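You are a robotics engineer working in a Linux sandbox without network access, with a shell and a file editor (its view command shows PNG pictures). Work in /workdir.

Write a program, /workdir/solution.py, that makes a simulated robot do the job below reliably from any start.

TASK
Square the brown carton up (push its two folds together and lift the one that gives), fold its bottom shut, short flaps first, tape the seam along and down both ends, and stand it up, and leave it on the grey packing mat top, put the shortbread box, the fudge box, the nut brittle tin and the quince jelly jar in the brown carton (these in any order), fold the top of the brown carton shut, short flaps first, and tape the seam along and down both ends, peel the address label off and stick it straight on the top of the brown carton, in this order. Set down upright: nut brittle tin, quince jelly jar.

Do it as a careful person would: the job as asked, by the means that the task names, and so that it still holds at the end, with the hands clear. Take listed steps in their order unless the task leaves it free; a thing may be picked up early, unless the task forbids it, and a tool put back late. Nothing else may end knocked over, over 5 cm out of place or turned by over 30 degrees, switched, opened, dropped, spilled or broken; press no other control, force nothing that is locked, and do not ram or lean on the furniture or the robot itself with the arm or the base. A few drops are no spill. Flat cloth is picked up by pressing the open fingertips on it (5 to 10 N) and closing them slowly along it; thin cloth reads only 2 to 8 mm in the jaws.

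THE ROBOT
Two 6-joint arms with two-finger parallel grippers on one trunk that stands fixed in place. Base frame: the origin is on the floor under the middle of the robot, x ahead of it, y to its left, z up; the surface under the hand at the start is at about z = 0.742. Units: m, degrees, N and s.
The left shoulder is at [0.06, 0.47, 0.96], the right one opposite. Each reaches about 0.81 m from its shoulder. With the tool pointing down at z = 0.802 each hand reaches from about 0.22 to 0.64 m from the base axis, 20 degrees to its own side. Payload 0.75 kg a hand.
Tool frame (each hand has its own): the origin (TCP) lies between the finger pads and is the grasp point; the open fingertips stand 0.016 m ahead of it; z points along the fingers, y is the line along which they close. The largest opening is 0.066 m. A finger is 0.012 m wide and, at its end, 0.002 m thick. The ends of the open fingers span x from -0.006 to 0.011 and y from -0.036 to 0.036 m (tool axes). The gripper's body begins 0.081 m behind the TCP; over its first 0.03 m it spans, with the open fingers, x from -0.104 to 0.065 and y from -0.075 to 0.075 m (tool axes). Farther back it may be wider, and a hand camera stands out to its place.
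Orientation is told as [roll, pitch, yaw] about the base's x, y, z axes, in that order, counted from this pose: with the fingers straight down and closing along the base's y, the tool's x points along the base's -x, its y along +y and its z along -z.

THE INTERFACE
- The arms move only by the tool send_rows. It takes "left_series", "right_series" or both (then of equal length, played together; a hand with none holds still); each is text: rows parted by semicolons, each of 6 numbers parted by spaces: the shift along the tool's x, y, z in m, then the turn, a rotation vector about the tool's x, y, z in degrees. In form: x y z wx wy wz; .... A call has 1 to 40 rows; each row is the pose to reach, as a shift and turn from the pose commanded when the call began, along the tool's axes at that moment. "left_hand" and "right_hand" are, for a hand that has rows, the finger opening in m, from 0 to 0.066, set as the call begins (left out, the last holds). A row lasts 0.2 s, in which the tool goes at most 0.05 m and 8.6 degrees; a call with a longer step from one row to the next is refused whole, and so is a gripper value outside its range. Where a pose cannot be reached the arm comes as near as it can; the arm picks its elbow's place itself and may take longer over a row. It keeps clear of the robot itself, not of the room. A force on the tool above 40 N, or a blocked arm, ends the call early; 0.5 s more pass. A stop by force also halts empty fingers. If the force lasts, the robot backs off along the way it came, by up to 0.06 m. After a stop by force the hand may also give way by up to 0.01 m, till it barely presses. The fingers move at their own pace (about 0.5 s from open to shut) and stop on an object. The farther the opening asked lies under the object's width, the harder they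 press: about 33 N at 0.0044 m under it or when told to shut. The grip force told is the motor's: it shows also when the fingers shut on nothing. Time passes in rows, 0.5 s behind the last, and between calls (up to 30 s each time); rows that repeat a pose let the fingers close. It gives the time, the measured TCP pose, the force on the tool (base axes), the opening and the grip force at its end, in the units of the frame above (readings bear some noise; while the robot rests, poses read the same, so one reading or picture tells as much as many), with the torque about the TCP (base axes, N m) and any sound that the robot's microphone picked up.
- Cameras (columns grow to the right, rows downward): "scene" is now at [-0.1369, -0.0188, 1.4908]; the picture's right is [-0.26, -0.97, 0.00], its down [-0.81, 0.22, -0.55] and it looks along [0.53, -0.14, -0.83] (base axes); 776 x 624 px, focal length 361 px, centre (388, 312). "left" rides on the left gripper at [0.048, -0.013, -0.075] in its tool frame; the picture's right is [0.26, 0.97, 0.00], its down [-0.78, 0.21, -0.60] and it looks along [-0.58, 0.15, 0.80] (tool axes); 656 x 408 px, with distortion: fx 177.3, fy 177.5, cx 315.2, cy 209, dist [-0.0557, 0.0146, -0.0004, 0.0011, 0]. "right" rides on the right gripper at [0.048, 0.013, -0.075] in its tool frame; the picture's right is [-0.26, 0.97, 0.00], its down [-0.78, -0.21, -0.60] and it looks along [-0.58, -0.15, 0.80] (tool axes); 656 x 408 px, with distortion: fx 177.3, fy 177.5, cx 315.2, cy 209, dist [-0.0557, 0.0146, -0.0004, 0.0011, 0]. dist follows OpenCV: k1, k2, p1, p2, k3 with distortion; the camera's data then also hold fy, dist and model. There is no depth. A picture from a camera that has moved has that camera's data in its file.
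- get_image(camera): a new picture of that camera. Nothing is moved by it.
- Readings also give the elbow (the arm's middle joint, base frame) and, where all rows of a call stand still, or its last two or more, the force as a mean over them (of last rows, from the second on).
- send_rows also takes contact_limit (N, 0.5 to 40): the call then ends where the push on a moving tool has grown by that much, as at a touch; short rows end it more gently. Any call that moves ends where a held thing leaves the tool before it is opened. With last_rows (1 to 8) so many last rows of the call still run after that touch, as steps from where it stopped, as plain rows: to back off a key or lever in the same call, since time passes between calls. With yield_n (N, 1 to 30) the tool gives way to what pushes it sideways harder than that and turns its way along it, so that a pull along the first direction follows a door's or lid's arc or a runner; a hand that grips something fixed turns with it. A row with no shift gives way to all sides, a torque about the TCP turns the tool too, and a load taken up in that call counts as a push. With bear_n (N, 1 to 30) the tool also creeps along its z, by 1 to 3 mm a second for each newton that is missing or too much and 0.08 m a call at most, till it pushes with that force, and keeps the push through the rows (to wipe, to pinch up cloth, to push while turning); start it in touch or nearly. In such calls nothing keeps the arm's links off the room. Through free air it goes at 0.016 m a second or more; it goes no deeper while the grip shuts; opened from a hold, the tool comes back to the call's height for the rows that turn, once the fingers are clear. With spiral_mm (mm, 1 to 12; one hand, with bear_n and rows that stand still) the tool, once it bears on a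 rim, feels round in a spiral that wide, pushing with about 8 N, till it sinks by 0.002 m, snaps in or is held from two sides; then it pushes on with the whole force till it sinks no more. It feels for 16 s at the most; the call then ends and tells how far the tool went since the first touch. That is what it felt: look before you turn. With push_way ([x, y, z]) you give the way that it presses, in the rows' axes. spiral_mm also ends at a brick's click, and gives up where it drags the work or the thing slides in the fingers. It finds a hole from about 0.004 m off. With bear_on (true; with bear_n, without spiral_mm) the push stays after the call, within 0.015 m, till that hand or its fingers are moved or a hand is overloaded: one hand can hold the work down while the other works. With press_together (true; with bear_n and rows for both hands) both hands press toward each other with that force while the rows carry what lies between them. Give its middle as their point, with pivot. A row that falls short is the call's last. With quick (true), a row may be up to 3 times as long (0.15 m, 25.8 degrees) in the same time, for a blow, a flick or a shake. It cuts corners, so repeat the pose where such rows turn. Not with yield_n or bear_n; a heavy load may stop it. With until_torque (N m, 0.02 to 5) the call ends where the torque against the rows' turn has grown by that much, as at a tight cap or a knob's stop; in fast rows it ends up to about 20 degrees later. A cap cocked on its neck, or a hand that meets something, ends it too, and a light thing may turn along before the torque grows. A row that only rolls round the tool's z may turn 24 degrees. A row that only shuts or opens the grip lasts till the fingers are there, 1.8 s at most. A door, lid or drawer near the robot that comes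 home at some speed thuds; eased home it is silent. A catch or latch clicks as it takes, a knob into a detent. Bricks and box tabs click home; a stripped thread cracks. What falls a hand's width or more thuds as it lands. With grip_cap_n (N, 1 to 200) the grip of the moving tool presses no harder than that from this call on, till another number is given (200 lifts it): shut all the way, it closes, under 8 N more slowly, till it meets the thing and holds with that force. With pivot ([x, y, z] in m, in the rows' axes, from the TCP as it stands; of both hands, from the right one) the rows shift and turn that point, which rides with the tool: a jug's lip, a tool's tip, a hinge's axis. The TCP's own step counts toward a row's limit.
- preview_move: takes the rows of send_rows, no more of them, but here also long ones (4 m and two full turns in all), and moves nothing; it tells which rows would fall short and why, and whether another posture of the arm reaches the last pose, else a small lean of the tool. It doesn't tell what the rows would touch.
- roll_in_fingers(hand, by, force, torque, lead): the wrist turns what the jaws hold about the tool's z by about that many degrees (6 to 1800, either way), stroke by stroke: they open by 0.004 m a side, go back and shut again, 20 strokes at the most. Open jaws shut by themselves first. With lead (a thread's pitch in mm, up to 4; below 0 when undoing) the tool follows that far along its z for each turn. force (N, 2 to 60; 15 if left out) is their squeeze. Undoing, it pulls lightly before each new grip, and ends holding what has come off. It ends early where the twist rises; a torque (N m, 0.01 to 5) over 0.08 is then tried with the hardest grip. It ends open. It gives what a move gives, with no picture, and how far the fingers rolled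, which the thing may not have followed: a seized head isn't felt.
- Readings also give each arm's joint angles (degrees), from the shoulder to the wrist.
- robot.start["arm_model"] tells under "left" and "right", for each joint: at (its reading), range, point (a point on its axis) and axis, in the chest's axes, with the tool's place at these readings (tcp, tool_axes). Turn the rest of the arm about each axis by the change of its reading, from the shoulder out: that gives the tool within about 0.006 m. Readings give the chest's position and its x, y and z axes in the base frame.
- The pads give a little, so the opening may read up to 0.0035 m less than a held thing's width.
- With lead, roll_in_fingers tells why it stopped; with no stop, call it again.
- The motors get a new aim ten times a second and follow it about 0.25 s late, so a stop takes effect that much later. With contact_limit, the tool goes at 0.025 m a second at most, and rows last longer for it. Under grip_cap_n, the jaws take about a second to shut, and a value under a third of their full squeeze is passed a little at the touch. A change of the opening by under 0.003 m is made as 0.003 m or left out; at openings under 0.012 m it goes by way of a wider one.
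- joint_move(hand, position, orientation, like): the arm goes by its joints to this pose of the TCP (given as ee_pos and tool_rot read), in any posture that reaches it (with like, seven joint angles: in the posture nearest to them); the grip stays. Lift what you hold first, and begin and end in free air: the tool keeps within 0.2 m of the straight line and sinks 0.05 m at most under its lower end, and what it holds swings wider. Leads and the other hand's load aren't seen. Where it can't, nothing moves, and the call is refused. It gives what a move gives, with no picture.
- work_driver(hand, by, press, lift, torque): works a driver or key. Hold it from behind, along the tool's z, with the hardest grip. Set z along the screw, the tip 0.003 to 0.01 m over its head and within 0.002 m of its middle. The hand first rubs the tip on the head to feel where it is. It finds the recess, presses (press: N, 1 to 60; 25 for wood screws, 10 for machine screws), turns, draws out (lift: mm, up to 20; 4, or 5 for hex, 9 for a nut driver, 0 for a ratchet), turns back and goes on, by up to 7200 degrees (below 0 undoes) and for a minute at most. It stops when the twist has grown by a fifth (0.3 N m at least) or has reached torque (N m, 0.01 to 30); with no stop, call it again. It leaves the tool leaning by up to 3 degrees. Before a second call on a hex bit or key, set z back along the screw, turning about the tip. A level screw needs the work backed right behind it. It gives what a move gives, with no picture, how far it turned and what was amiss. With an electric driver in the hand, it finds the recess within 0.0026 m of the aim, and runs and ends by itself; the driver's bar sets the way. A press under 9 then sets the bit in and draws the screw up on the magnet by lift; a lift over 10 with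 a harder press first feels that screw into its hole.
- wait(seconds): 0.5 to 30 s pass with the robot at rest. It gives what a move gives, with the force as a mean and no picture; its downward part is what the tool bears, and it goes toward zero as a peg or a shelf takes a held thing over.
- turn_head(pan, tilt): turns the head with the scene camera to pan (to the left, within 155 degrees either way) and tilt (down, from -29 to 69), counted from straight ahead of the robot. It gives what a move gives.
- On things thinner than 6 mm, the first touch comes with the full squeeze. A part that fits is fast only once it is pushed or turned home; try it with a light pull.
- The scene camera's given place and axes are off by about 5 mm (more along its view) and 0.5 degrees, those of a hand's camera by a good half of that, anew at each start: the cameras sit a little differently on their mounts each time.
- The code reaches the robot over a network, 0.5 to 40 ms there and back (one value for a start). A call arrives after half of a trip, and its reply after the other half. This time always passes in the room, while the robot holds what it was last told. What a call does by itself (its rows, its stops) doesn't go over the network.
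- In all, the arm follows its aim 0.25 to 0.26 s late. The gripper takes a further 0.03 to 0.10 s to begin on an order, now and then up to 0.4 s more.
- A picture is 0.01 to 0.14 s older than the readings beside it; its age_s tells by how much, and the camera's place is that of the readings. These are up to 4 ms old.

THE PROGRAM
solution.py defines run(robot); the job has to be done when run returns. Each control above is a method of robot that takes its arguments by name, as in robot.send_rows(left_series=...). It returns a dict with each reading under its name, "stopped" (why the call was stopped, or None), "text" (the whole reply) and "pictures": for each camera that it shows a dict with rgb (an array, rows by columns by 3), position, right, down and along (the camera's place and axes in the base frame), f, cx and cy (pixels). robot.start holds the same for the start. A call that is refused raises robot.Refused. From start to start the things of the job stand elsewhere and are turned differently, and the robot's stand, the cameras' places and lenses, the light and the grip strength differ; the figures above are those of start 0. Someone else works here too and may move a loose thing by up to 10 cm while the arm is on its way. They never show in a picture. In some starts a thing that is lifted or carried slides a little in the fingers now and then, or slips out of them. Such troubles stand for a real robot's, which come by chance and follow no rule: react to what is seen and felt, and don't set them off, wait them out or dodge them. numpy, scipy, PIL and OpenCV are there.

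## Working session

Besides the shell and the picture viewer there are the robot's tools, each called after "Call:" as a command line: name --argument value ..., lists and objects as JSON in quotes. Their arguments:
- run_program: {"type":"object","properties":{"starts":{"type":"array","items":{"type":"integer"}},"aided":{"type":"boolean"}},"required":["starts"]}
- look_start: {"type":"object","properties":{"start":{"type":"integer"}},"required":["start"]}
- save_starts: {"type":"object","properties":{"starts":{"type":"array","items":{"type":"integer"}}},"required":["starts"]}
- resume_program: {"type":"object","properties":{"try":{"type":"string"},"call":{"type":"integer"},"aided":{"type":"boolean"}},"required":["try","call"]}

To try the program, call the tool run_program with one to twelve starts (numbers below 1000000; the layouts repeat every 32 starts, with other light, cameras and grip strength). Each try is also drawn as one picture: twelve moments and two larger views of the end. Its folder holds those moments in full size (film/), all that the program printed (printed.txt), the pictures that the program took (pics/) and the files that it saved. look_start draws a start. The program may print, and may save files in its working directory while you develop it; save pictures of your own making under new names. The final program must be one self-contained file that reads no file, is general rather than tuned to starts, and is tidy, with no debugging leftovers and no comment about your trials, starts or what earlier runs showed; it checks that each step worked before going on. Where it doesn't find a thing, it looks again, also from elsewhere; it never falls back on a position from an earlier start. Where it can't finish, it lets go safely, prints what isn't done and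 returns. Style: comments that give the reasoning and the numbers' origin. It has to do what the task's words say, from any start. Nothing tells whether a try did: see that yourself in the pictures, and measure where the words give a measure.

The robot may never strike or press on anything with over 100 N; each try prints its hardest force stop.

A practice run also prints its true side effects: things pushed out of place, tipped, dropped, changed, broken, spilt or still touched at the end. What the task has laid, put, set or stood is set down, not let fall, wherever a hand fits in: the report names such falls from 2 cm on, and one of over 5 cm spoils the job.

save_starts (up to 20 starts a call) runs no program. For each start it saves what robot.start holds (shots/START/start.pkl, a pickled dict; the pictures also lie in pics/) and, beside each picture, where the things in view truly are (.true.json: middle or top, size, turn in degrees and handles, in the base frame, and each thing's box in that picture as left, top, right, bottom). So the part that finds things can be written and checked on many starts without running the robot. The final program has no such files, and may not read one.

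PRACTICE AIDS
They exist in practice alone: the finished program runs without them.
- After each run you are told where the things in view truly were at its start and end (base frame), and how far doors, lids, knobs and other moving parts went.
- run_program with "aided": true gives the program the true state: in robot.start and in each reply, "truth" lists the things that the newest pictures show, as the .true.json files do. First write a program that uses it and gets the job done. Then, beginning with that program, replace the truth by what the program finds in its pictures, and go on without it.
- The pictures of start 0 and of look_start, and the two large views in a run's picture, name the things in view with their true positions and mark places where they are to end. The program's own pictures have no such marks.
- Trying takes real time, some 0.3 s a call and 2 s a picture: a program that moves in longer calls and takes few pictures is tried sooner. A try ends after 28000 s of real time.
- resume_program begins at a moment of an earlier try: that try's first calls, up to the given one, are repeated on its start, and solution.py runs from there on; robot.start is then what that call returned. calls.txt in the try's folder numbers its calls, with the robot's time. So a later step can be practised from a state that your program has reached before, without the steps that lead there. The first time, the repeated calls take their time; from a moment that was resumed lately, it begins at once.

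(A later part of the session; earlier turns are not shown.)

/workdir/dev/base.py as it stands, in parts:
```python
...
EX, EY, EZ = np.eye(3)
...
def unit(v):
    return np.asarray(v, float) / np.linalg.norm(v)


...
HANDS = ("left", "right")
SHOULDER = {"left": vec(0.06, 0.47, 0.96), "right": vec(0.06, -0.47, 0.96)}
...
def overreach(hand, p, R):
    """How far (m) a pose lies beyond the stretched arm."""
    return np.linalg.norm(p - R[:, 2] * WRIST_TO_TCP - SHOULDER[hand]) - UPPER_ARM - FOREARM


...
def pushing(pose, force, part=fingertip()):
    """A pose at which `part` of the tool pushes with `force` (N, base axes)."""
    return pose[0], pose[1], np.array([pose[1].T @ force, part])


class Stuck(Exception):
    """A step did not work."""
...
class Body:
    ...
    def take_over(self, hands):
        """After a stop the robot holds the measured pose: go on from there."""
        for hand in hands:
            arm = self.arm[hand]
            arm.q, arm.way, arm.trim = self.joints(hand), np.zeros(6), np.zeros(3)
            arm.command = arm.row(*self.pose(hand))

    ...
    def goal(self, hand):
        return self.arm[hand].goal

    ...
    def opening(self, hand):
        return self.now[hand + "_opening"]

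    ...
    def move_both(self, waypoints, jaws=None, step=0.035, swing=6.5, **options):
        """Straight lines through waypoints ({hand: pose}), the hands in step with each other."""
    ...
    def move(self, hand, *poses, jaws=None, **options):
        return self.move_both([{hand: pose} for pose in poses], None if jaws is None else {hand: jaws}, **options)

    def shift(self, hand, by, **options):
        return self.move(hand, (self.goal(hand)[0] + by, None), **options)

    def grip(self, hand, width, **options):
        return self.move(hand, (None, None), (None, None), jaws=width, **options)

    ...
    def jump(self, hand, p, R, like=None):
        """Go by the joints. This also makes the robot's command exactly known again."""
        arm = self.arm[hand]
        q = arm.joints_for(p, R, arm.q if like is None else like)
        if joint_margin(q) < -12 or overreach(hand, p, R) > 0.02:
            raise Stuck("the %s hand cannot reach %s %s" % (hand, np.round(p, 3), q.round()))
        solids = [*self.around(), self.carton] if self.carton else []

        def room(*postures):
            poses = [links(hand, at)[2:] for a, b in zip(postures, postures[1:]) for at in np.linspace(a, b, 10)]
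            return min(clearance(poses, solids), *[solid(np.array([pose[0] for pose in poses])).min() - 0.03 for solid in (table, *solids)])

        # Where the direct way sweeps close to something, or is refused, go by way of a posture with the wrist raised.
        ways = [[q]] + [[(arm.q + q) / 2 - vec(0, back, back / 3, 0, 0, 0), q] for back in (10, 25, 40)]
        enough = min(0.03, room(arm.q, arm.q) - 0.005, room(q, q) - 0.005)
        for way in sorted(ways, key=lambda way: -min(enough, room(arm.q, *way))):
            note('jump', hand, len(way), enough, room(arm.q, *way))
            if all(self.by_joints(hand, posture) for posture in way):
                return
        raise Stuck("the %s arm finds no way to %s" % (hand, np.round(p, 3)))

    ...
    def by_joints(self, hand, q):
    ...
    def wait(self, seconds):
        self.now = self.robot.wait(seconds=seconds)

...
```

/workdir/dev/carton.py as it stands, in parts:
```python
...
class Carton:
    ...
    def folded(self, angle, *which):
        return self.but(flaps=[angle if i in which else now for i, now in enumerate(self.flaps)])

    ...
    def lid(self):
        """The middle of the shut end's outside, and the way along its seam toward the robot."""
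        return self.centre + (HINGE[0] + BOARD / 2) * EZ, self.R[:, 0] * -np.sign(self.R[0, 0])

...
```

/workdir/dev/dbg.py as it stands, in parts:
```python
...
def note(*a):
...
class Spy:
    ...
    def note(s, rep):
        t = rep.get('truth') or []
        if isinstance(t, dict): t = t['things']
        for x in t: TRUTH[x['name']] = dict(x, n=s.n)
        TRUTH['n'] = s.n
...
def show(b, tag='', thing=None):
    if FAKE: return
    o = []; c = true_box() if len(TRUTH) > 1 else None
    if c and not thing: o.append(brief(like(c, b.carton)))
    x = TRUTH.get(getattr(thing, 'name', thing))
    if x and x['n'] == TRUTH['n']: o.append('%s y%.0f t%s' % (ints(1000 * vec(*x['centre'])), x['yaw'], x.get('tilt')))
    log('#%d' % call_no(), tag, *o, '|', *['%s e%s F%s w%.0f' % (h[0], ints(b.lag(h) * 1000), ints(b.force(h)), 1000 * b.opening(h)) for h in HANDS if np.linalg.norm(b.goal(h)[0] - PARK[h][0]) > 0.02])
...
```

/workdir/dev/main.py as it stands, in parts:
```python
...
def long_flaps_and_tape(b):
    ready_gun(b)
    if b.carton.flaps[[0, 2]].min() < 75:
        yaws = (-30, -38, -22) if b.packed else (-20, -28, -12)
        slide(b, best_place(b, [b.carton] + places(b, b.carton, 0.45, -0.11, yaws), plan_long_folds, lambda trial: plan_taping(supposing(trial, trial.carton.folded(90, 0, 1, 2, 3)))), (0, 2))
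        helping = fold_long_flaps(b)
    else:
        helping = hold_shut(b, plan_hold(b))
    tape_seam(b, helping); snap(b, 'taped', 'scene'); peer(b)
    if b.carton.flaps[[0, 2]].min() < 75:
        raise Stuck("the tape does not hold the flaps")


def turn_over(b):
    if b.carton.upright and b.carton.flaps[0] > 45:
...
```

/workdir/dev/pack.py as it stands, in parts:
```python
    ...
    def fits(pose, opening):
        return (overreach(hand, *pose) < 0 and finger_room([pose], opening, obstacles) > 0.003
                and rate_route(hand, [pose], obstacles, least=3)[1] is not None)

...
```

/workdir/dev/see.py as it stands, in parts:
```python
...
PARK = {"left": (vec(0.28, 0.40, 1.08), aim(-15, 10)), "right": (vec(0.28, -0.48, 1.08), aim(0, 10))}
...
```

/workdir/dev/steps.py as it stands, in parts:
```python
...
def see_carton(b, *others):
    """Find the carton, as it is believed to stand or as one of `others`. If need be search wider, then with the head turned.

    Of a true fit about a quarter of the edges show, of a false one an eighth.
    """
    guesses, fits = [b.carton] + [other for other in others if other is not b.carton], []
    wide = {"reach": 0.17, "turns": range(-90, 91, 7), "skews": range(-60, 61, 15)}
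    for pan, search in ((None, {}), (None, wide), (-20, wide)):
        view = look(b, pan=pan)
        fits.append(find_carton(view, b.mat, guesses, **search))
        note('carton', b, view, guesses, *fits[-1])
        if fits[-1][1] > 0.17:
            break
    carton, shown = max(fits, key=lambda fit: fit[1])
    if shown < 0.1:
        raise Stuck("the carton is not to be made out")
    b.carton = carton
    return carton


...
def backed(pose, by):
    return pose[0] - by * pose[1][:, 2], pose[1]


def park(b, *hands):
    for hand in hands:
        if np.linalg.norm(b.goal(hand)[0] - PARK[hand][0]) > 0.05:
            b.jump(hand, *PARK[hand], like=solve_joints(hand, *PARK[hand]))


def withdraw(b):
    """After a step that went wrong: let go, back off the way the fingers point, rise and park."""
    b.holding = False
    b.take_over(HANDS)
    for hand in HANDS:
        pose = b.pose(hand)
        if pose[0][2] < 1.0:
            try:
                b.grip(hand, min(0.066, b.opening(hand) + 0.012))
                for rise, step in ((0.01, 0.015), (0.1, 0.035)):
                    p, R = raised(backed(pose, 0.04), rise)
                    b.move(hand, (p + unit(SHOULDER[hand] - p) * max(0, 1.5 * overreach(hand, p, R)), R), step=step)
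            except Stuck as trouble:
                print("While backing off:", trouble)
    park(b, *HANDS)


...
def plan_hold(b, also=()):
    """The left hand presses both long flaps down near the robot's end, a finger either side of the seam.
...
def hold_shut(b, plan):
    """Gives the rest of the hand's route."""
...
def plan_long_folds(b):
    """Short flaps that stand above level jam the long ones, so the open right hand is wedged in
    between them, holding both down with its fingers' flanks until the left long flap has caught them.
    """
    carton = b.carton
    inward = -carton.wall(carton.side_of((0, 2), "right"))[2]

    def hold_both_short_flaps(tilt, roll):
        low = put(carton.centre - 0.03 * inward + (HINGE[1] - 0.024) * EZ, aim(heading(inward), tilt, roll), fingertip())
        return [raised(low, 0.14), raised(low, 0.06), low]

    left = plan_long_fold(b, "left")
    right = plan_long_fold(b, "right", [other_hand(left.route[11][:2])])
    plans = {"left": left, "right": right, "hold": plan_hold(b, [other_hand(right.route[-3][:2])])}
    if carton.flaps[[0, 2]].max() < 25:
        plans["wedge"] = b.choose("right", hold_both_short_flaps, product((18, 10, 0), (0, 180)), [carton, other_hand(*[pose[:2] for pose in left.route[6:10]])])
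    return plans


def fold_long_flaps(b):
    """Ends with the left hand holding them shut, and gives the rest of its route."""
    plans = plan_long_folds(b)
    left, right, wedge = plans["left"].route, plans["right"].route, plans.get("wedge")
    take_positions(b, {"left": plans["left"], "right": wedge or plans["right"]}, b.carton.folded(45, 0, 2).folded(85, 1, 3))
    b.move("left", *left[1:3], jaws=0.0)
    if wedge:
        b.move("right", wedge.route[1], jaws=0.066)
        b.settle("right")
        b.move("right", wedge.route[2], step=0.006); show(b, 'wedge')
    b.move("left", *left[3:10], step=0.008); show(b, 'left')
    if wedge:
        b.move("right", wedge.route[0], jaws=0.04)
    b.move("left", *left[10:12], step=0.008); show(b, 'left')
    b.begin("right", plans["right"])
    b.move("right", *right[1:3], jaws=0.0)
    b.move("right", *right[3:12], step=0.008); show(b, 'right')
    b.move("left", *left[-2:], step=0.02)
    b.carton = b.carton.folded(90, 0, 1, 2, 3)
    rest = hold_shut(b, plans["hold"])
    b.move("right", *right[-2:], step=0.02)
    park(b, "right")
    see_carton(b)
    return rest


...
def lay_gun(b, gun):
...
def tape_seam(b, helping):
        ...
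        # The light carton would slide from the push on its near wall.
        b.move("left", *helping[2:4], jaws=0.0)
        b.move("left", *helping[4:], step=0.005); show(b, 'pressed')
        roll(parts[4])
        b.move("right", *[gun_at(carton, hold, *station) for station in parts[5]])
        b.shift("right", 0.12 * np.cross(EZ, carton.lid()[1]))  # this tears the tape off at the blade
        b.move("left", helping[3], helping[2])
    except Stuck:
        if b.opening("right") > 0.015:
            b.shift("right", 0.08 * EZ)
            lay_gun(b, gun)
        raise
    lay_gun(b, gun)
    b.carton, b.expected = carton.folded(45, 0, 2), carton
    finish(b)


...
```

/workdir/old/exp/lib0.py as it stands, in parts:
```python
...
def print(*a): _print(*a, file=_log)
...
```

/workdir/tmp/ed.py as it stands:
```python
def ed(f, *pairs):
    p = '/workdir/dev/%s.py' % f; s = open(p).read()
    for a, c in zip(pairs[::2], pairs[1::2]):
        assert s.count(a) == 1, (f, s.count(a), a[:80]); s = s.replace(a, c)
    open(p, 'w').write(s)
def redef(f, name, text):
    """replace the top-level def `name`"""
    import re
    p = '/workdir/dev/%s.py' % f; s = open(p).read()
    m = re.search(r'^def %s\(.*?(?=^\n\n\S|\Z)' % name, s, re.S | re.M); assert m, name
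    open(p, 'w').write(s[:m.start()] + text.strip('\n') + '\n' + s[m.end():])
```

```bash
cd /workdir/tmp && cat > p.py <<'EOF'
from ed import *
ed('steps','''    b.move("right", *right[3:12], step=0.008); show(b, 'right')
    b.move("left", *left[-2:], step=0.02)
    b.carton = b.carton.folded(90, 0, 1, 2, 3)
    rest = hold_shut(b, plans["hold"])
    b.move("right", *right[-2:], step=0.02)
    park(b, "right")
    see_carton(b)
    return rest
''','''    # The left hand leans against the right one's push, which would shift the light carton.
    for k in (3, 6, 9):
        b.move_both([{"right": (p, R, push), "left": pushing(left[11], R @ push[0] * (-1, -1, 0) - 11 * EZ)} for p, R, push in right[k:k + 3]], step=0.008); show(b, 'right')
    b.wait(3)
    b.move("left", left[11], *left[-2:], step=0.02)
    b.carton = b.carton.folded(90, 0, 1, 2, 3)
    rest = hold_shut(b, plans["hold"])
    b.move("right", *right[-2:], step=0.02)
    park(b, "right")
    return rest
''','product((18, 10, 0), (0, 180))','product((18, 14, 22), (0, 180))')
ed('main','''        helping = hold_shut(b, plan_hold(b))
''','''        helping = hold_shut(b, plan_hold(b))
    shut = b.carton.folded(90, 0, 1, 2, 3)
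    b.carton = shut
    if see_carton(b, shut.folded(45, 0, 2)).flaps[[0, 2]].min() < 75:
        raise Stuck("a long flap is not held down")
    b.carton = b.carton.folded(90, 0, 1, 2, 3)
''')
ed('steps','if fits[-1][1] > 0.17:','if fits[-1][1] > 0.19:','if shown < 0.1:','if shown < 0.13:')
ed('base','''        for way in sorted(ways, key=lambda way: -min(enough, room(arm.q, *way))):
            note('jump', hand, len(way), enough, room(arm.q, *way))
            if all(self.by_joints(hand, posture) for posture in way):
                return
''','''        for way in sorted(ways, key=lambda way: -min(enough, room(arm.q, *way))):
            note('jump', hand, len(way), enough, room(arm.q, *way))
            if all(self.by_joints(hand, posture) for posture in way):
                return
''')
redef('steps','withdraw','''def back_off(b, hand):
    """Back the way the fingers point, then up and toward the hand's own side."""
    pose = b.pose(hand)
    b.take_over([hand])
    for by, step in ((0.01 * EZ, 0.015), (0.1 * EZ + 0.04 * unit(SHOULDER[hand] - pose[0]), 0.035)):
        p, R = backed(pose, 0.04)
        try:
            b.move(hand, (p + by + unit(SHOULDER[hand] - p) * max(0, 1.5 * overreach(hand, p + by, R)), R), step=step)
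        except Stuck as trouble:
            print("While backing off: %s." % trouble)


def withdraw(b):
    """After a step that went wrong: let go, back off and park."""
    b.holding = False
    b.take_over(HANDS)
    for hand in HANDS:
        if np.linalg.norm(b.goal(hand)[0] - PARK[hand][0]) > 0.05:
            b.grip(hand, min(0.066, b.opening(hand) + 0.012))
            back_off(b, hand)
    park(b, *HANDS)
''')
ed('steps','''        if b.opening("right") > 0.015:
            b.shift("right", 0.08 * EZ)
            lay_gun(b, gun)
''','''        back_off(b, "left")
        park(b, "left")
        if b.opening("right") > 0.015:
            b.shift("right", 0.12 * EZ)
            b.shift("right", 0.12 * np.cross(EZ, carton.lid()[1]))
            lay_gun(b, gun)
''')
EOF
python3 p.py; cd ..; ./mk; time ./fk 0 3 10 14; cat dev/pack.py
```

```text
0: fake 0 ok: calls 452 time 779  | mv 7 carry 6 drag 1 low: lift_the_fold:1  
3: fake 3 ok: calls 459 time 784  | mv 8 carry 6 drag 1 low:  
10: fake 10 ok: calls 430 time 754  | mv 6 carry 7 drag 1 low:  
14: fake 14 ok: calls 463 time 795  | mv 8 carry 6 drag 1 low:  


# ---------------------------------------------------------------- packing

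def transfer(thing, over, target, pick, drop, tilt, roll, lean):
    """The hand's route, with the thing's foot as high as `over` on the way; up there the fingers may lean more."""
    start, end = thing.grasp(pick, tilt, roll), target.grasp(drop, tilt, roll)
    up = [(raised(pose, over - at.foot[2])[0], aim(azimuth, tilt + lean, roll)) for pose, at, azimuth in ((start, thing, pick), (end, target, drop))]
    return [up[0], raised(start, 0.05), start, raised(start, 0.05), *up, raised(end, 0.07), end, raised(end, 0.07), up[1]]


# The heights to clear (the goods, the carton's flaps), and the fingers' tilts to try.
INTO_CARTON, ON_TABLE = ([0.91], (8, 0, 16, 24)), ((0.825, 0.93), (8, 20, 32, 45))


def plan_move(b, hand, thing, targets, heights, tilts):
    """A plan that takes a thing to one of these places; None if there is none."""
    obstacles = [b.carton, *b.around(thing.name), *contents(b)]

    def fits(pose, opening):
        return (overreach(hand, *pose) < 0 and finger_room([pose], opening, obstacles) > 0.003
                and rate_route(hand, [pose], obstacles, least=3)[1] is not None)

    def options():
        for tilt, roll in product(tilts, (0, 180)):
            picks = [a for a in thing.azimuths(hand) if fits(thing.grasp(a, tilt, roll), 0.066)]
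            for target in targets if picks else ():
                drops = [a for a in target.azimuths(hand) if fits(target.grasp(a, tilt, roll), thing.size[1] + 0.006)]
                yield from product([thing], heights, [target], picks[:2], drops[:2], [tilt], [roll], (0, 18))

    try:
        return choose(hand, transfer, options(), obstacles, 8, 1)
    except NoWay:
        return None


def move_thing(b, hand, plan):
    thing, over, target, pick, *posture = plan.option
    log('move', hand, thing.name, thing.foot, target.foot, pick, posture)
    b.begin(hand, plan)
    b.move(hand, raised(plan.route[1], 0.02), jaws=0.066)
    found = recheck(b, hand, thing)
    route = transfer(found, over, target, pick + found.yaw - thing.yaw, *posture)
    b.move(hand, raised(route[2], 0.035))
    b.settle(hand); show(b, 'above', thing)
    b.move(hand, route[2], step=0.015)
    b.grip(hand, 0.0); show(b, 'grip', thing)
    if abs(b.opening(hand) - thing.size[1] + 0.002) > 0.006 and not FAKE:
        raise Stuck("the %s hand missed the %s" % (hand, thing.name))
    b.holding = True
    del b.things[thing.name]
    b.move(hand, *route[3:7], step=0.025)
    b.settle(hand); show(b, 'over', thing)
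    b.move(hand, raised(route[7], 0.02), step=0.015)
    b.move(hand, raised(route[7], -0.004), step=0.004, contact_limit=10); show(b, 'down', thing)
    b.holding = False
    b.grip(hand, thing.size[1] + 0.007)
    b.move(hand, *route[8:], step=0.02); show(b, 'free', thing)
    return target


def slot(carton, name, count):
    """The place in the carton for the first or second box or can.

    The cans stand on the bare floor between the short flaps; the boxes lie across on those flaps, which slope by 11 degrees.
    """
    yaw = wrap(carton.yaw, 180)
    x, y, floor, lean = (((0, -0.026, BOARD, 0), (0, 0.038, BOARD, 0)) if blank(name).round
                         else ((0.066, 0, 2 * BOARD, -11), (-0.066, 0, 2 * BOARD, 11)))[count]
    return Thing(name, *(carton.centre + rz(yaw) @ vec(x, y, 0))[:2], yaw + 90, MAT + floor, lean)


def contents(b):
    return [slot(b.carton, name, count) for name, count in b.packed.items()]


def free_slots(b, name):
    taken = [count for other, count in b.packed.items() if blank(other).round == blank(name).round]
    return {slot(b.carton, name, count): count for count in (0, 1) if count not in taken}


def free_spots(b, thing):
    """Places on the table for a thing, clear of all else and of the edges (0.19 before and 0.45 left of the mat's middle)."""
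    spots = [thing.at(x, y, heading(vec(x, y, 0) - SHOULDER["right"]) + turned)
             for x in b.mat[0] + np.arange(-0.14, 0.2, 0.025) for y in b.mat[1] + np.arange(0, 0.41, 0.025)
             for turned in ((0,) if thing.round else (15, 45, -15))]
    solids = [b.carton, *b.around(thing.name)]
    return [spot for spot in spots if spot.rim()[:, 0].min() > b.mat[0] - 0.185 and spot.rim()[:, 1].max() < b.mat[1] + 0.44
            and all(solid(spot.rim() + z * EZ).min() > 0.025 for solid in solids for z in (0.01, 0.11, 0.15))]


def set_down(b, thing, spots):
    """Bring a thing to the first of these spots that a hand can get it to; False if there is none."""
    for spot, hand in ((spot, hand) for spot in spots for hand in HANDS):
        if plan := plan_move(b, hand, thing, [spot], *ON_TABLE):
            b.things[thing.name] = move_thing(b, hand, plan)
            park(b, hand)
            see_things(b, thing.name)
            return True
    return False


def move_aside(b, thing, harmless=bool):
    """Bring a thing to the left of the mat, the farther the better."""
    spots = [spot for spot in free_spots(b, thing) if spot.foot[1] > b.mat[1] + 0.24 and spot.foot[0] < b.mat[0] + 0.1]
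    set_down(b, thing, filter(harmless, sorted(spots, key=lambda spot: -spot.foot[1])))


def pack_one(b):
    """One thing goes into the carton, or to a spot from which the right hand can take it there."""
    loose = [whereabouts(b, name) for name in GOODS if name not in b.packed]
    # The boxes go in first: the taller cans would leave the fingers no room beside them.
    due = [thing for thing in loose if not thing.round] or loose
    for thing, hand in product(due, ("right", "left")):
        slots = free_slots(b, thing.name)
        if plan := plan_move(b, hand, thing, slots, *INTO_CARTON):
            b.packed[thing.name] = slots[move_thing(b, hand, plan)]
            b.expected = b.carton
            return finish(b)
    crowding = [thing for thing in loose if thing not in due and min(box(thing.rim()).min() for box in due) < 0.03]
    for thing in due + crowding:
        spots = sorted(free_spots(b, thing), key=lambda spot: np.linalg.norm(spot.foot[:2] - (0.2, 0)))[:40]
        if set_down(b, thing, (spot for spot in spots if plan_move(b, "right", spot, free_slots(b, thing.name), *INTO_CARTON))):
            return None
    raise NoWay("no hand can bring the %s to the carton" % due[0].name)


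# ---------------------------------------------------------------- the label

BITE = 0.012  # how far the fingertips reach over the label's end


def label_grip(yaw, slope, turned, side):
    """Tool axes for pinching a label's end that points along `yaw` and `slope` downward; the fingers cross it by `turned`."""
    return rz(yaw) @ ry(slope) @ edgewise(turned, 90, side)


def peeling(feeder, steepest, turned, least, side):
    """The left hand pinches the overhanging end and lifts it at 45 degrees; the fingers slope with it as far as the wrist can."""
    along = flat(feeder.yaw)
    bar = feeder.label() - (LABEL[0] / 2 - OVERHANG) * along

    def at(peeled, angle):
        free = OVERHANG - BITE + peeled
        point = bar + (peeled - free * cos(angle)) * along + free * sin(angle) * EZ
        return put(point, label_grip(feeder.yaw, np.clip(angle, least, steepest), turned, side), fingertip())
    start = at(0, 0)
    return ([raised(backed(start, 0.05), 0.06), backed(start, 0.04), start, at(0, 20)]
            + [at(peeled, min(45, 25 + 1000 * peeled)) for peeled in np.arange(0.01, 0.111, 0.02)] + [raised(at(0.11, 45), 0.04)])


def label_spot(carton):
    """On the lid's left half, lengthwise."""
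    top, seam = carton.lid()
    return top + 0.03 * np.cross(seam, EZ), seam


def plan_labelling(b):
    """The label is lowered free end first, and the right hand dabs it on before the left lets go."""
    middle, seam = label_spot(b.carton)
    free = LABEL[0] - BITE
    peel = choose("left", peeling, product([whereabouts(b, "label feeder")], (45, 30, 18), (0, -20, 20), (12, 17), (1, -1)), [b.carton, *b.around()], enough=5)

    def lay_the_label(slope):
        def at(angle):
            point = middle + (free * cos(angle) - LABEL[0] / 2) * seam + (free * sin(angle) + 0.003) * EZ
            return put(point, label_grip(heading(-seam), slope - 0.3 * angle, peel.option[2], peel.option[4]), fingertip())
        return [raised(at(28), 0.05)] + [at(angle) for angle in (28, 22, 15, 8, 0)] + [backed(at(0), 0.04), raised(backed(at(0), 0.06), 0.08)]

    def dab_the_label(turned, tilt, roll):
        R = aim(heading(-seam) + 90 - turned, tilt, roll)
        return [put(middle + s * seam + z * EZ, R, fingertip()) for s in (-0.045, 0.045) for z in (0.1, 0)]

    return {"peel": peel, "lay": b.choose("left", lay_the_label, product((28, 22, 34)), [b.carton], enough=8),
            "dab": b.choose("right", dab_the_label, product((0, 15, -15), (25, 40), (0, 180)), [b.carton], enough=8)}


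def peel_label(b, plan):
    feeder, *posture = plan.option
    b.begin("left", plan)
    b.grip("left", 0.066)
    route = peeling(recheck(b, "left", feeder), *posture)
    b.move("left", route[1], jaws=0.03)
    b.settle("left")
    b.move("left", route[2], step=0.01)
    b.settle("left"); show(b, 'astride', 'address label')
    b.grip("left", 0.0)
    b.move("left", *route[3:], step=0.005, swing=3); show(b, 'peeled', 'address label'); snap(b, 'peeled', 'left', 'scene')


def stick_label(b, plans):
    middle, seam = label_spot(b.carton)
    route, R = plans["lay"].route, plans["dab"].route[0][1]

    def dab(*spots):
        for s in spots:
            pose = put(middle + s * seam, R, fingertip())
            b.move("right", raised(pose, 0.012), jaws=0.04)
            b.move("right", pose, pushing(pose, -8 * EZ), step=0.005)
            b.move("right", raised(pose, 0.012))

    take_positions(b, {"left": plans["lay"], "right": plans["dab"]}, b.carton)
    b.settle("left"); show(b, 'over', 'address label')
    b.move("left", *route[1:6], step=0.005); show(b, 'laid', 'address label')
    dab(-0.04, -0.02)
    b.grip("left", 0.008)
    b.move("left", route[6], step=0.006)
    b.move("left", route[7])
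    dab(0, 0.022, 0.045)
    b.shift("right", 0.1 * EZ)
    finish(b); show(b, 'stuck', 'address label')
real	0m16.006s
user	0m29.445s
sys	0m0.244s
```

Call:
run_program --starts '[0,1,3,10,14]' --aided true

```text
start 0: the program ran to its end; ended at 394 s after 248 calls; force stops 3, the hardest at 47 N; side effects: parcel front bottom is still touched; picture: runs/070_start0/film.png
truly, at the start (base frame, m): grey packing mat top top [0.41, -0.16, 0.741], turned -90.0 degrees; shortbread box middle [0.318, 0.209, 0.76], turned 125.0 degrees; brown carton inside top [0.365, -0.085, 0.82], turned -90.0 degrees; fudge box middle [0.305, 0.105, 0.758], turned 4.0 degrees; nut brittle tin middle [0.406, 0.071, 0.772], turned 165.0 degrees; quince jelly jar middle [0.45, 0.231, 0.769], turned -153.0 degrees; address label middle [0.53, 0.15, 0.815], turned -90.0 degrees; brown carton left bottom flap middle [0.325, -0.05, 0.75], turned to 0.0 degrees (shut 90.0, open 0.0); brown carton front bottom flap middle [0.321, -0.085, 0.743], turned to 0.0 degrees (shut 90.0, open 0.0); brown carton left wall middle [0.41, -0.05, 0.75], turned to 2.0 degrees (shut 90.0, open 0.0); brown carton back bottom flap middle [0.321, -0.235, 0.752], turned to 0.0 degrees (shut 90.0, open 0.0); brown carton back wall middle [0.41, -0.235, 0.752], turned to 178.0 degrees (shut 90.0, open 0.0); brown carton left top flap middle [0.495, -0.05, 0.75], turned to 0.0 degrees (shut 90.0, open 0.0); brown carton front top flap middle [0.499, -0.085, 0.743], turned to 0.0 degrees (shut 90.0, open 0.0); brown carton back top flap middle [0.499, -0.235, 0.752], turned to 0.0 degrees (shut 90.0, open 0.0); label feeder middle [0.556, 0.15, 0.777], turned -90.0 degrees
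truly, at the end (base frame, m): brown carton middle [0.379, -0.244, 0.866], turned -29.0 degrees; grey packing mat top top [0.41, -0.16, 0.741], turned -90.0 degrees; shortbread box middle [0.318, 0.209, 0.76], turned 125.0 degrees; brown carton inside top [0.417, -0.177, 0.911], turned -29.0 degrees; fudge box middle [0.305, 0.105, 0.758], turned 4.0 degrees; nut brittle tin middle [0.398, 0.097, 0.771], turned 171.0 degrees; quince jelly jar middle [0.45, 0.231, 0.769], turned -153.0 degrees; address label middle [0.53, 0.15, 0.815], turned -90.0 degrees; brown carton back bottom flap middle [0.453, -0.112, 0.957], turned to 2.7 degrees (shut 90.0, open 0.0); brown carton back wall middle [0.455, -0.11, 0.868], turned to 90.1 degrees (shut 90.0, open 0.0); brown carton left bottom flap middle [0.35, -0.14, 0.926], turned to 70.0 degrees (shut 90.0, open 0.0); brown carton right bottom flap middle [0.483, -0.215, 0.927], turned to 69.7 degrees (shut 90.0, open 0.0); brown carton front bottom flap middle [0.381, -0.24, 0.954], turned to 7.7 degrees (shut 90.0, open 0.0); brown carton left wall middle [0.32, -0.122, 0.867], turned to 89.9 degrees (shut 90.0, open 0.0); brown carton right wall middle [0.515, -0.231, 0.867], turned to 89.9 degrees (shut 90.0, open 0.0); brown carton back top flap middle [0.454, -0.112, 0.779], turned to 5.7 degrees (shut 90.0, open 0.0)
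truly, parts that move: brown carton left bottom flap turns from 90 (shut) to 0 (open) degrees: 0 at the start, 0 to 121 on the way, 70 at the end; brown carton front bottom flap turns from 90 (shut) to 0 (open) degrees: 0 at the start, -2.5 to 8 on the way, 7.7 at the end; brown carton left wall turns from 90 (shut) to 0 (open) degrees: 2 at the start, 2 to 135 on the way, 89.9 at the end; brown carton back bottom flap turns from 90 (shut) to 0 (open) degrees: 0 at the start, -11.5 to 16.4 on the way, 2.7 at the end; brown carton back wall turns from 90 (shut) to 0 (open) degrees: 178 at the start, 45 to 178 on the way, 90.1 at the end; brown carton left top flap turns from 90 (shut) to 0 (open) degrees: 0 at the start, 0 to 0 on the way, 0 at the end; brown carton front top flap turns from 90 (shut) to 0 (open) degrees: 0 at the start, -13.6 to 1.8 on the way, -7.6 at the end; brown carton back top flap turns from 90 (shut) to 0 (open) degrees: 0 at the start, -0.3 to 12.6 on the way, 5.7 at the end
Could not shut and tape the bottom: stopped in row 4 (right hand): the force on the tool passed its limit at 47 N (the readings are from after the stop); the commanded pose is now the measured one.
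Could not shut and tape the bottom: the tape gun is not to be seen.
Could not shut and tape the bottom: stopped in row 2 (right hand): the force on the tool passed its limit at 45 N (the readings are from after the stop); the commanded pose is now the measured one.
Could not shut and tape the bottom: stopped in row 6 (right hand): the force on the tool passed its limit at 40 N (the readings are from after the stop); the commanded pose is now the measured one.

start 1: the program ran to its end; ended at 223 s after 162 calls; force stops 0; side effects: none; picture: runs/070_start1/film.png
truly, at the start (base frame, m): grey packing mat top top [0.51, -0.21, 0.741], turned -90.0 degrees; shortbread box middle [0.509, 0.157, 0.76], turned -5.0 degrees; brown carton inside top [0.471, -0.161, 0.82], turned -96.0 degrees; fudge box middle [0.42, 0.076, 0.758], turned -5.0 degrees; nut brittle tin middle [0.52, 0.049, 0.771], turned -85.0 degrees; quince jelly jar middle [0.325, -0.032, 0.769], turned 73.0 degrees; address label middle [0.64, 0.149, 0.815], turned -93.0 degrees; brown carton back wall middle [0.5, -0.315, 0.752], turned to 178.0 degrees (shut 90.0, open 0.0); brown carton back bottom flap middle [0.411, -0.306, 0.752], turned to 0.0 degrees (shut 90.0, open 0.0); brown carton back top flap middle [0.588, -0.324, 0.752], turned to 0.0 degrees (shut 90.0, open 0.0); brown carton front bottom flap middle [0.427, -0.157, 0.743], turned to 0.0 degrees (shut 90.0, open 0.0); brown carton left wall middle [0.518, -0.131, 0.75], turned to 2.0 degrees (shut 90.0, open 0.0); brown carton left bottom flap middle [0.434, -0.122, 0.75], turned to 0.0 degrees (shut 90.0, open 0.0); brown carton left top flap middle [0.603, -0.14, 0.75], turned to 0.0 degrees (shut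 90.0, open 0.0); red tape gun middle [0.567, -0.555, 0.769], turned 15.0 degrees
truly, at the end (base frame, m): brown carton middle [0.517, -0.124, 0.743], turned -101.0 degrees; grey packing mat top top [0.51, -0.21, 0.741], turned -90.0 degrees; shortbread box middle [0.509, 0.157, 0.76], turned -5.0 degrees; brown carton inside top [0.474, -0.115, 0.82], turned -101.0 degrees; fudge box middle [0.42, 0.076, 0.758], turned -5.0 degrees; nut brittle tin middle [0.525, 0.075, 0.771], turned -86.0 degrees; quince jelly jar middle [0.373, 0.187, 0.769], turned 93.0 degrees; address label middle [0.64, 0.149, 0.815], turned -93.0 degrees; brown carton back bottom flap middle [0.43, -0.108, 0.897], turned to 0.0 degrees (shut 90.0, open 0.0); brown carton back wall middle [0.517, -0.125, 0.897], turned to 90.5 degrees (shut 90.0, open 0.0); brown carton right bottom flap middle [0.412, -0.218, 0.82], turned to -0.0 degrees (shut 90.0, open 0.0); brown carton left bottom flap middle [0.455, 0.002, 0.82], turned to 0.1 degrees (shut 90.0, open 0.0); brown carton front bottom flap middle [0.43, -0.106, 0.743], turned to -0.0 degrees (shut 90.0, open 0.0); brown carton left wall middle [0.539, -0.014, 0.82], turned to 89.5 degrees (shut 90.0, open 0.0); brown carton back top flap middle [0.604, -0.142, 0.897], turned to 0.0 degrees (shut 90.0, open 0.0); brown carton left top flap middle [0.622, -0.031, 0.82], turned to 0.0 degrees (shut 90.0, open 0.0)
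truly, parts that move: brown carton back wall turns from 90 (shut) to 0 (open) degrees: 178 at the start, 45 to 178 on the way, 90.5 at the end; brown carton back bottom flap turns from 90 (shut) to 0 (open) degrees: 0 at the start, 0 to 0 on the way, 0 at the end; brown carton back top flap turns from 90 (shut) to 0 (open) degrees: 0 at the start, 0 to 0 on the way, 0 at the end; brown carton front bottom flap turns from 90 (shut) to 0 (open) degrees: 0 at the start, -0.1 to 0.1 on the way, -0 at the end; brown carton left wall turns from 90 (shut) to 0 (open) degrees: 2 at the start, 2 to 135 on the way, 89.5 at the end; brown carton left bottom flap turns from 90 (shut) to 0 (open) degrees: 0 at the start, 0 to 0.2 on the way, 0.1 at the end; brown carton left top flap turns from 90 (shut) to 0 (open) degrees: 0 at the start, 0 to 0 on the way, 0 at the end; brown carton right bottom flap turns from 90 (shut) to 0 (open) degrees: -0 at the start, -0 to -0 on the way, -0 at the end
Could not stand it bottom up: the carton is not where it was.
Could not stand it bottom up: the carton is not where it was.
Could not stand it bottom up: the carton is not where it was.
Could not stand it bottom up: the carton is not where it was.

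start 3: the program ran to its end; ended at 197 s after 141 calls; force stops 0; side effects: none; picture: runs/070_start3/film.png
truly, at the start (base frame, m): grey packing mat top top [0.46, -0.11, 0.741], turned -90.0 degrees; shortbread box middle [0.375, 0.25, 0.76], turned -2.0 degrees; brown carton inside top [0.415, -0.035, 0.82], turned -90.0 degrees; fudge box middle [0.316, 0.156, 0.758], turned 25.0 degrees; nut brittle tin middle [0.424, 0.127, 0.771], turned -161.0 degrees; quince jelly jar middle [0.48, 0.274, 0.769], turned -54.0 degrees; address label middle [0.58, 0.2, 0.815], turned -90.0 degrees; brown carton front bottom flap middle [0.371, -0.035, 0.743], turned to 0.0 degrees (shut 90.0, open 0.0); brown carton left bottom flap middle [0.375, 0.0, 0.75], turned to 0.0 degrees (shut 90.0, open 0.0); brown carton back bottom flap middle [0.371, -0.185, 0.752], turned to 0.0 degrees (shut 90.0, open 0.0); brown carton left wall middle [0.46, 0.0, 0.75], turned to 2.0 degrees (shut 90.0, open 0.0); brown carton back wall middle [0.46, -0.185, 0.752], turned to 178.0 degrees (shut 90.0, open 0.0); label feeder middle [0.606, 0.2, 0.777], turned -90.0 degrees; brown carton left top flap middle [0.545, 0.0, 0.75], turned to 0.0 degrees (shut 90.0, open 0.0); brown carton front top flap middle [0.549, -0.035, 0.743], turned to 0.0 degrees (shut 90.0, open 0.0); brown carton back top flap middle [0.549, -0.185, 0.752], turned to 0.0 degrees (shut 90.0, open 0.0)
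truly, at the end (base frame, m): brown carton middle [0.503, -0.045, 0.743], turned -97.0 degrees; grey packing mat top top [0.46, -0.11, 0.741], turned -90.0 degrees; shortbread box middle [0.375, 0.25, 0.76], turned -2.0 degrees; brown carton inside top [0.459, -0.04, 0.82], turned -97.0 degrees; fudge box middle [0.316, 0.156, 0.758], turned 25.0 degrees; nut brittle tin middle [0.427, 0.16, 0.771], turned -160.0 degrees; quince jelly jar middle [0.48, 0.274, 0.769], turned -54.0 degrees; address label middle [0.58, 0.2, 0.815], turned -90.0 degrees; brown carton back bottom flap middle [0.415, -0.035, 0.897], turned to 0.0 degrees (shut 90.0, open 0.0); brown carton back wall middle [0.503, -0.046, 0.897], turned to 90.3 degrees (shut 90.0, open 0.0); brown carton right bottom flap middle [0.405, -0.146, 0.82], turned to -0.0 degrees (shut 90.0, open 0.0); brown carton left bottom flap middle [0.432, 0.075, 0.82], turned to 1.3 degrees (shut 90.0, open 0.0); brown carton front bottom flap middle [0.415, -0.034, 0.743], turned to -0.1 degrees (shut 90.0, open 0.0); brown carton left wall middle [0.517, 0.065, 0.82], turned to 89.7 degrees (shut 90.0, open 0.0); brown carton back top flap middle [0.591, -0.057, 0.897], turned to 0.0 degrees (shut 90.0, open 0.0); brown carton right top flap middle [0.573, -0.167, 0.82], turned to -0.0 degrees (shut 90.0, open 0.0)
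truly, parts that move: brown carton front bottom flap turns from 90 (shut) to 0 (open) degrees: 0 at the start, -0.1 to 0.1 on the way, -0.1 at the end; brown carton left bottom flap turns from 90 (shut) to 0 (open) degrees: 0 at the start, 0 to 1.3 on the way, 1.3 at the end; brown carton back bottom flap turns from 90 (shut) to 0 (open) degrees: 0 at the start, 0 to 0 on the way, 0 at the end; brown carton left wall turns from 90 (shut) to 0 (open) degrees: 2 at the start, 2 to 90.2 on the way, 89.7 at the end; brown carton back wall turns from 90 (shut) to 0 (open) degrees: 178 at the start, 45 to 178 on the way, 90.3 at the end; brown carton left top flap turns from 90 (shut) to 0 (open) degrees: 0 at the start, 0 to 0 on the way, 0 at the end; brown carton front top flap turns from 90 (shut) to 0 (open) degrees: 0 at the start, 0 to 0.1 on the way, 0.1 at the end; brown carton back top flap turns from 90 (shut) to 0 (open) degrees: 0 at the start, 0 to 0 on the way, 0 at the end
Could not stand it bottom up: the carton is not where it was.
Could not stand it bottom up: the carton is not where it was.
Could not stand it bottom up: the carton is not where it was.
Could not stand it bottom up: the carton is not where it was.

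start 10: the program ran to its end; ended at 474 s after 293 calls; force stops 2, the hardest at 44 N; side effects: parcel front bottom is still touched; parcel back bottom is still touched; picture: runs/070_start10/film.png
truly, at the start (base frame, m): grey packing mat top top [0.41, -0.26, 0.741], turned -90.0 degrees; shortbread box middle [0.312, 0.126, 0.76], turned 4.0 degrees; brown carton inside top [0.399, -0.2, 0.82], turned -122.0 degrees; fudge box middle [0.33, 0.014, 0.758], turned -28.0 degrees; nut brittle tin middle [0.428, 0.003, 0.771], turned 180.0 degrees; quince jelly jar middle [0.428, 0.105, 0.769], turned -176.0 degrees; address label middle [0.551, 0.042, 0.815], turned -95.0 degrees; brown carton left wall middle [0.455, -0.194, 0.75], turned to 2.0 degrees (shut 90.0, open 0.0); brown carton back wall middle [0.356, -0.351, 0.752], turned to 178.0 degrees (shut 90.0, open 0.0); brown carton front bottom flap middle [0.361, -0.177, 0.743], turned to 0.0 degrees (shut 90.0, open 0.0); brown carton left bottom flap middle [0.383, -0.149, 0.75], turned to 0.0 degrees (shut 90.0, open 0.0); brown carton front top flap middle [0.511, -0.272, 0.743], turned to 0.0 degrees (shut 90.0, open 0.0); brown carton left top flap middle [0.527, -0.24, 0.75], turned to 0.0 degrees (shut 90.0, open 0.0); brown carton back bottom flap middle [0.281, -0.303, 0.752], turned to 0.0 degrees (shut 90.0, open 0.0); brown carton back top flap middle [0.431, -0.398, 0.752], turned to 0.0 degrees (shut 90.0, open 0.0); label feeder middle [0.577, 0.04, 0.777], turned -95.0 degrees
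truly, at the end (base frame, m): brown carton middle [0.431, -0.151, 0.868], turned -25.0 degrees; grey packing mat top top [0.41, -0.26, 0.741], turned -90.0 degrees; shortbread box middle [0.312, 0.126, 0.76], turned 4.0 degrees; brown carton inside top [0.464, -0.08, 0.91], turned -25.0 degrees; fudge box middle [0.33, 0.014, 0.758], turned -28.0 degrees; nut brittle tin middle [0.437, 0.042, 0.771], turned 168.0 degrees; quince jelly jar middle [0.428, 0.105, 0.769], turned -176.0 degrees; address label middle [0.552, 0.044, 0.815], turned -95.0 degrees; brown carton left bottom flap middle [0.399, -0.051, 0.912], turned to 89.7 degrees (shut 90.0, open 0.0); brown carton front bottom flap middle [0.447, -0.115, 0.917], turned to 90.0 degrees (shut 90.0, open 0.0); brown carton left wall middle [0.365, -0.034, 0.864], turned to 87.7 degrees (shut 90.0, open 0.0); brown carton back bottom flap middle [0.486, -0.047, 0.919], turned to 83.6 degrees (shut 90.0, open 0.0); brown carton back wall middle [0.502, -0.015, 0.863], turned to 92.3 degrees (shut 90.0, open 0.0); brown carton right bottom flap middle [0.534, -0.112, 0.913], turned to 89.7 degrees (shut 90.0, open 0.0); brown carton left top flap middle [0.366, -0.037, 0.78], turned to 1.5 degrees (shut 90.0, open 0.0); brown carton front top flap middle [0.427, -0.159, 0.78], turned to -9.9 degrees (shut 90.0, open 0.0)
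truly, parts that move: brown carton left wall turns from 90 (shut) to 0 (open) degrees: 2 at the start, 2 to 135 on the way, 87.7 at the end; brown carton back wall turns from 90 (shut) to 0 (open) degrees: 178 at the start, 45 to 178 on the way, 92.3 at the end; brown carton front bottom flap turns from 90 (shut) to 0 (open) degrees: 0 at the start, -12.2 to 90 on the way, 90 at the end; brown carton left bottom flap turns from 90 (shut) to 0 (open) degrees: 0 at the start, -0.7 to 120.8 on the way, 89.7 at the end; brown carton front top flap turns from 90 (shut) to 0 (open) degrees: 0 at the start, -15.5 to 2.9 on the way, -9.9 at the end; brown carton left top flap turns from 90 (shut) to 0 (open) degrees: 0 at the start, -1.3 to 1.7 on the way, 1.5 at the end; brown carton back bottom flap turns from 90 (shut) to 0 (open) degrees: 0 at the start, -10.5 to 90.3 on the way, 83.6 at the end; brown carton back top flap turns from 90 (shut) to 0 (open) degrees: 0 at the start, -3 to 21.6 on the way, 21.5 at the end
Could not square the carton up: stopped in row 10 (right hand): the force on the tool passed its limit at 44 N (the readings are from after the stop); the commanded pose is now the measured one.
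Could not shut and tape the bottom: stopped in row 6 (right hand): the force on the tool passed its limit at 44 N (the readings are from after the stop); the commanded pose is now the measured one.
Could not shut and tape the bottom: the right hand has no way to tape the seam.
Could not shut and tape the bottom: the right hand has no way to tape the seam.
Could not shut and tape the bottom: the right hand has no way to tape the seam.

start 14: the program ran to its end; ended at 406 s after 217 calls; force stops 0; side effects: none; picture: runs/070_start14/film.png
truly, at the start (base frame, m): brown carton middle [0.41, 0.015, 0.743], turned -90.0 degrees; grey packing mat top top [0.41, -0.06, 0.741], turned -90.0 degrees; shortbread box middle [0.325, 0.3, 0.76], turned -2.0 degrees; brown carton inside top [0.365, 0.015, 0.82], turned -90.0 degrees; fudge box middle [0.285, 0.201, 0.758], turned 89.0 degrees; nut brittle tin middle [0.405, 0.205, 0.771], turned -90.0 degrees; quince jelly jar middle [0.435, 0.3, 0.769], turned -90.0 degrees; address label middle [0.53, 0.25, 0.815], turned -90.0 degrees; brown carton front bottom flap middle [0.321, 0.015, 0.743], turned to 0.0 degrees (shut 90.0, open 0.0); brown carton back bottom flap middle [0.321, -0.135, 0.752], turned to 0.0 degrees (shut 90.0, open 0.0); brown carton left bottom flap middle [0.325, 0.05, 0.75], turned to 0.0 degrees (shut 90.0, open 0.0); brown carton back wall middle [0.41, -0.135, 0.752], turned to 178.0 degrees (shut 90.0, open 0.0); brown carton left wall middle [0.41, 0.05, 0.75], turned to 2.0 degrees (shut 90.0, open 0.0); brown carton front top flap middle [0.499, 0.015, 0.743], turned to 0.0 degrees (shut 90.0, open 0.0); brown carton left top flap middle [0.495, 0.05,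 0.75], turned to 0.0 degrees (shut 90.0, open 0.0); brown carton back top flap middle [0.499, -0.135, 0.752], turned to 0.0 degrees (shut 90.0, open 0.0)
truly, at the end (base frame, m): brown carton middle [0.46, -0.182, 0.868], turned 32.0 degrees; grey packing mat top top [0.41, -0.06, 0.741], turned -90.0 degrees; shortbread box middle [0.325, 0.3, 0.76], turned -2.0 degrees; brown carton inside top [0.419, -0.118, 0.913], turned 32.0 degrees; fudge box middle [0.285, 0.201, 0.758], turned 89.0 degrees; nut brittle tin middle [0.401, 0.209, 0.771], turned -90.0 degrees; quince jelly jar middle [0.435, 0.3, 0.769], turned -90.0 degrees; address label middle [0.53, 0.251, 0.815], turned -91.0 degrees; brown carton left bottom flap middle [0.365, -0.165, 0.953], turned to 1.3 degrees (shut 90.0, open 0.0); yellow dot key middle [0.271, -0.655, 0.749], turned 0.0 degrees; blue dot key middle [0.33, -0.655, 0.749], turned 0.0 degrees; brown carton front bottom flap middle [0.46, -0.182, 0.957], turned to -0.1 degrees (shut 90.0, open 0.0); pink dot key middle [0.375, -0.655, 0.749], turned 0.0 degrees; red tape gun middle [0.429, -0.363, 0.769], turned 5.0 degrees; red dot key middle [0.437, -0.655, 0.749], turned 0.0 degrees; brown carton left wall middle [0.365, -0.165, 0.868], turned to 57.0 degrees (shut 90.0, open 0.0)
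truly, parts that move: brown carton front bottom flap turns from 90 (shut) to 0 (open) degrees: 0 at the start, -6.7 to 3.7 on the way, -0.1 at the end; brown carton back bottom flap turns from 90 (shut) to 0 (open) degrees: 0 at the start, -11.6 to 0.1 on the way, -0.2 at the end; brown carton left bottom flap turns from 90 (shut) to 0 (open) degrees: 0 at the start, 0 to 4.9 on the way, 1.3 at the end; brown carton back wall turns from 90 (shut) to 0 (open) degrees: 178 at the start, 45 to 178 on the way, 123 at the end; brown carton left wall turns from 90 (shut) to 0 (open) degrees: 2 at the start, 2 to 135 on the way, 57 at the end; brown carton front top flap turns from 90 (shut) to 0 (open) degrees: 0 at the start, -1.5 to 2.5 on the way, -0.7 at the end; brown carton left top flap turns from 90 (shut) to 0 (open) degrees: 0 at the start, 0 to 0 on the way, -0 at the end; brown carton back top flap turns from 90 (shut) to 0 (open) degrees: 0 at the start, 0 to 1.2 on the way, 0.8 at the end
Could not fold the bottom's short flaps: a short flap still stands open.
Could not fold the bottom's short flaps: a short flap still stands open.
Could not fold the bottom's short flaps: a short flap still stands open.
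Could not fold the bottom's short flaps: a short flap still stands open.
```

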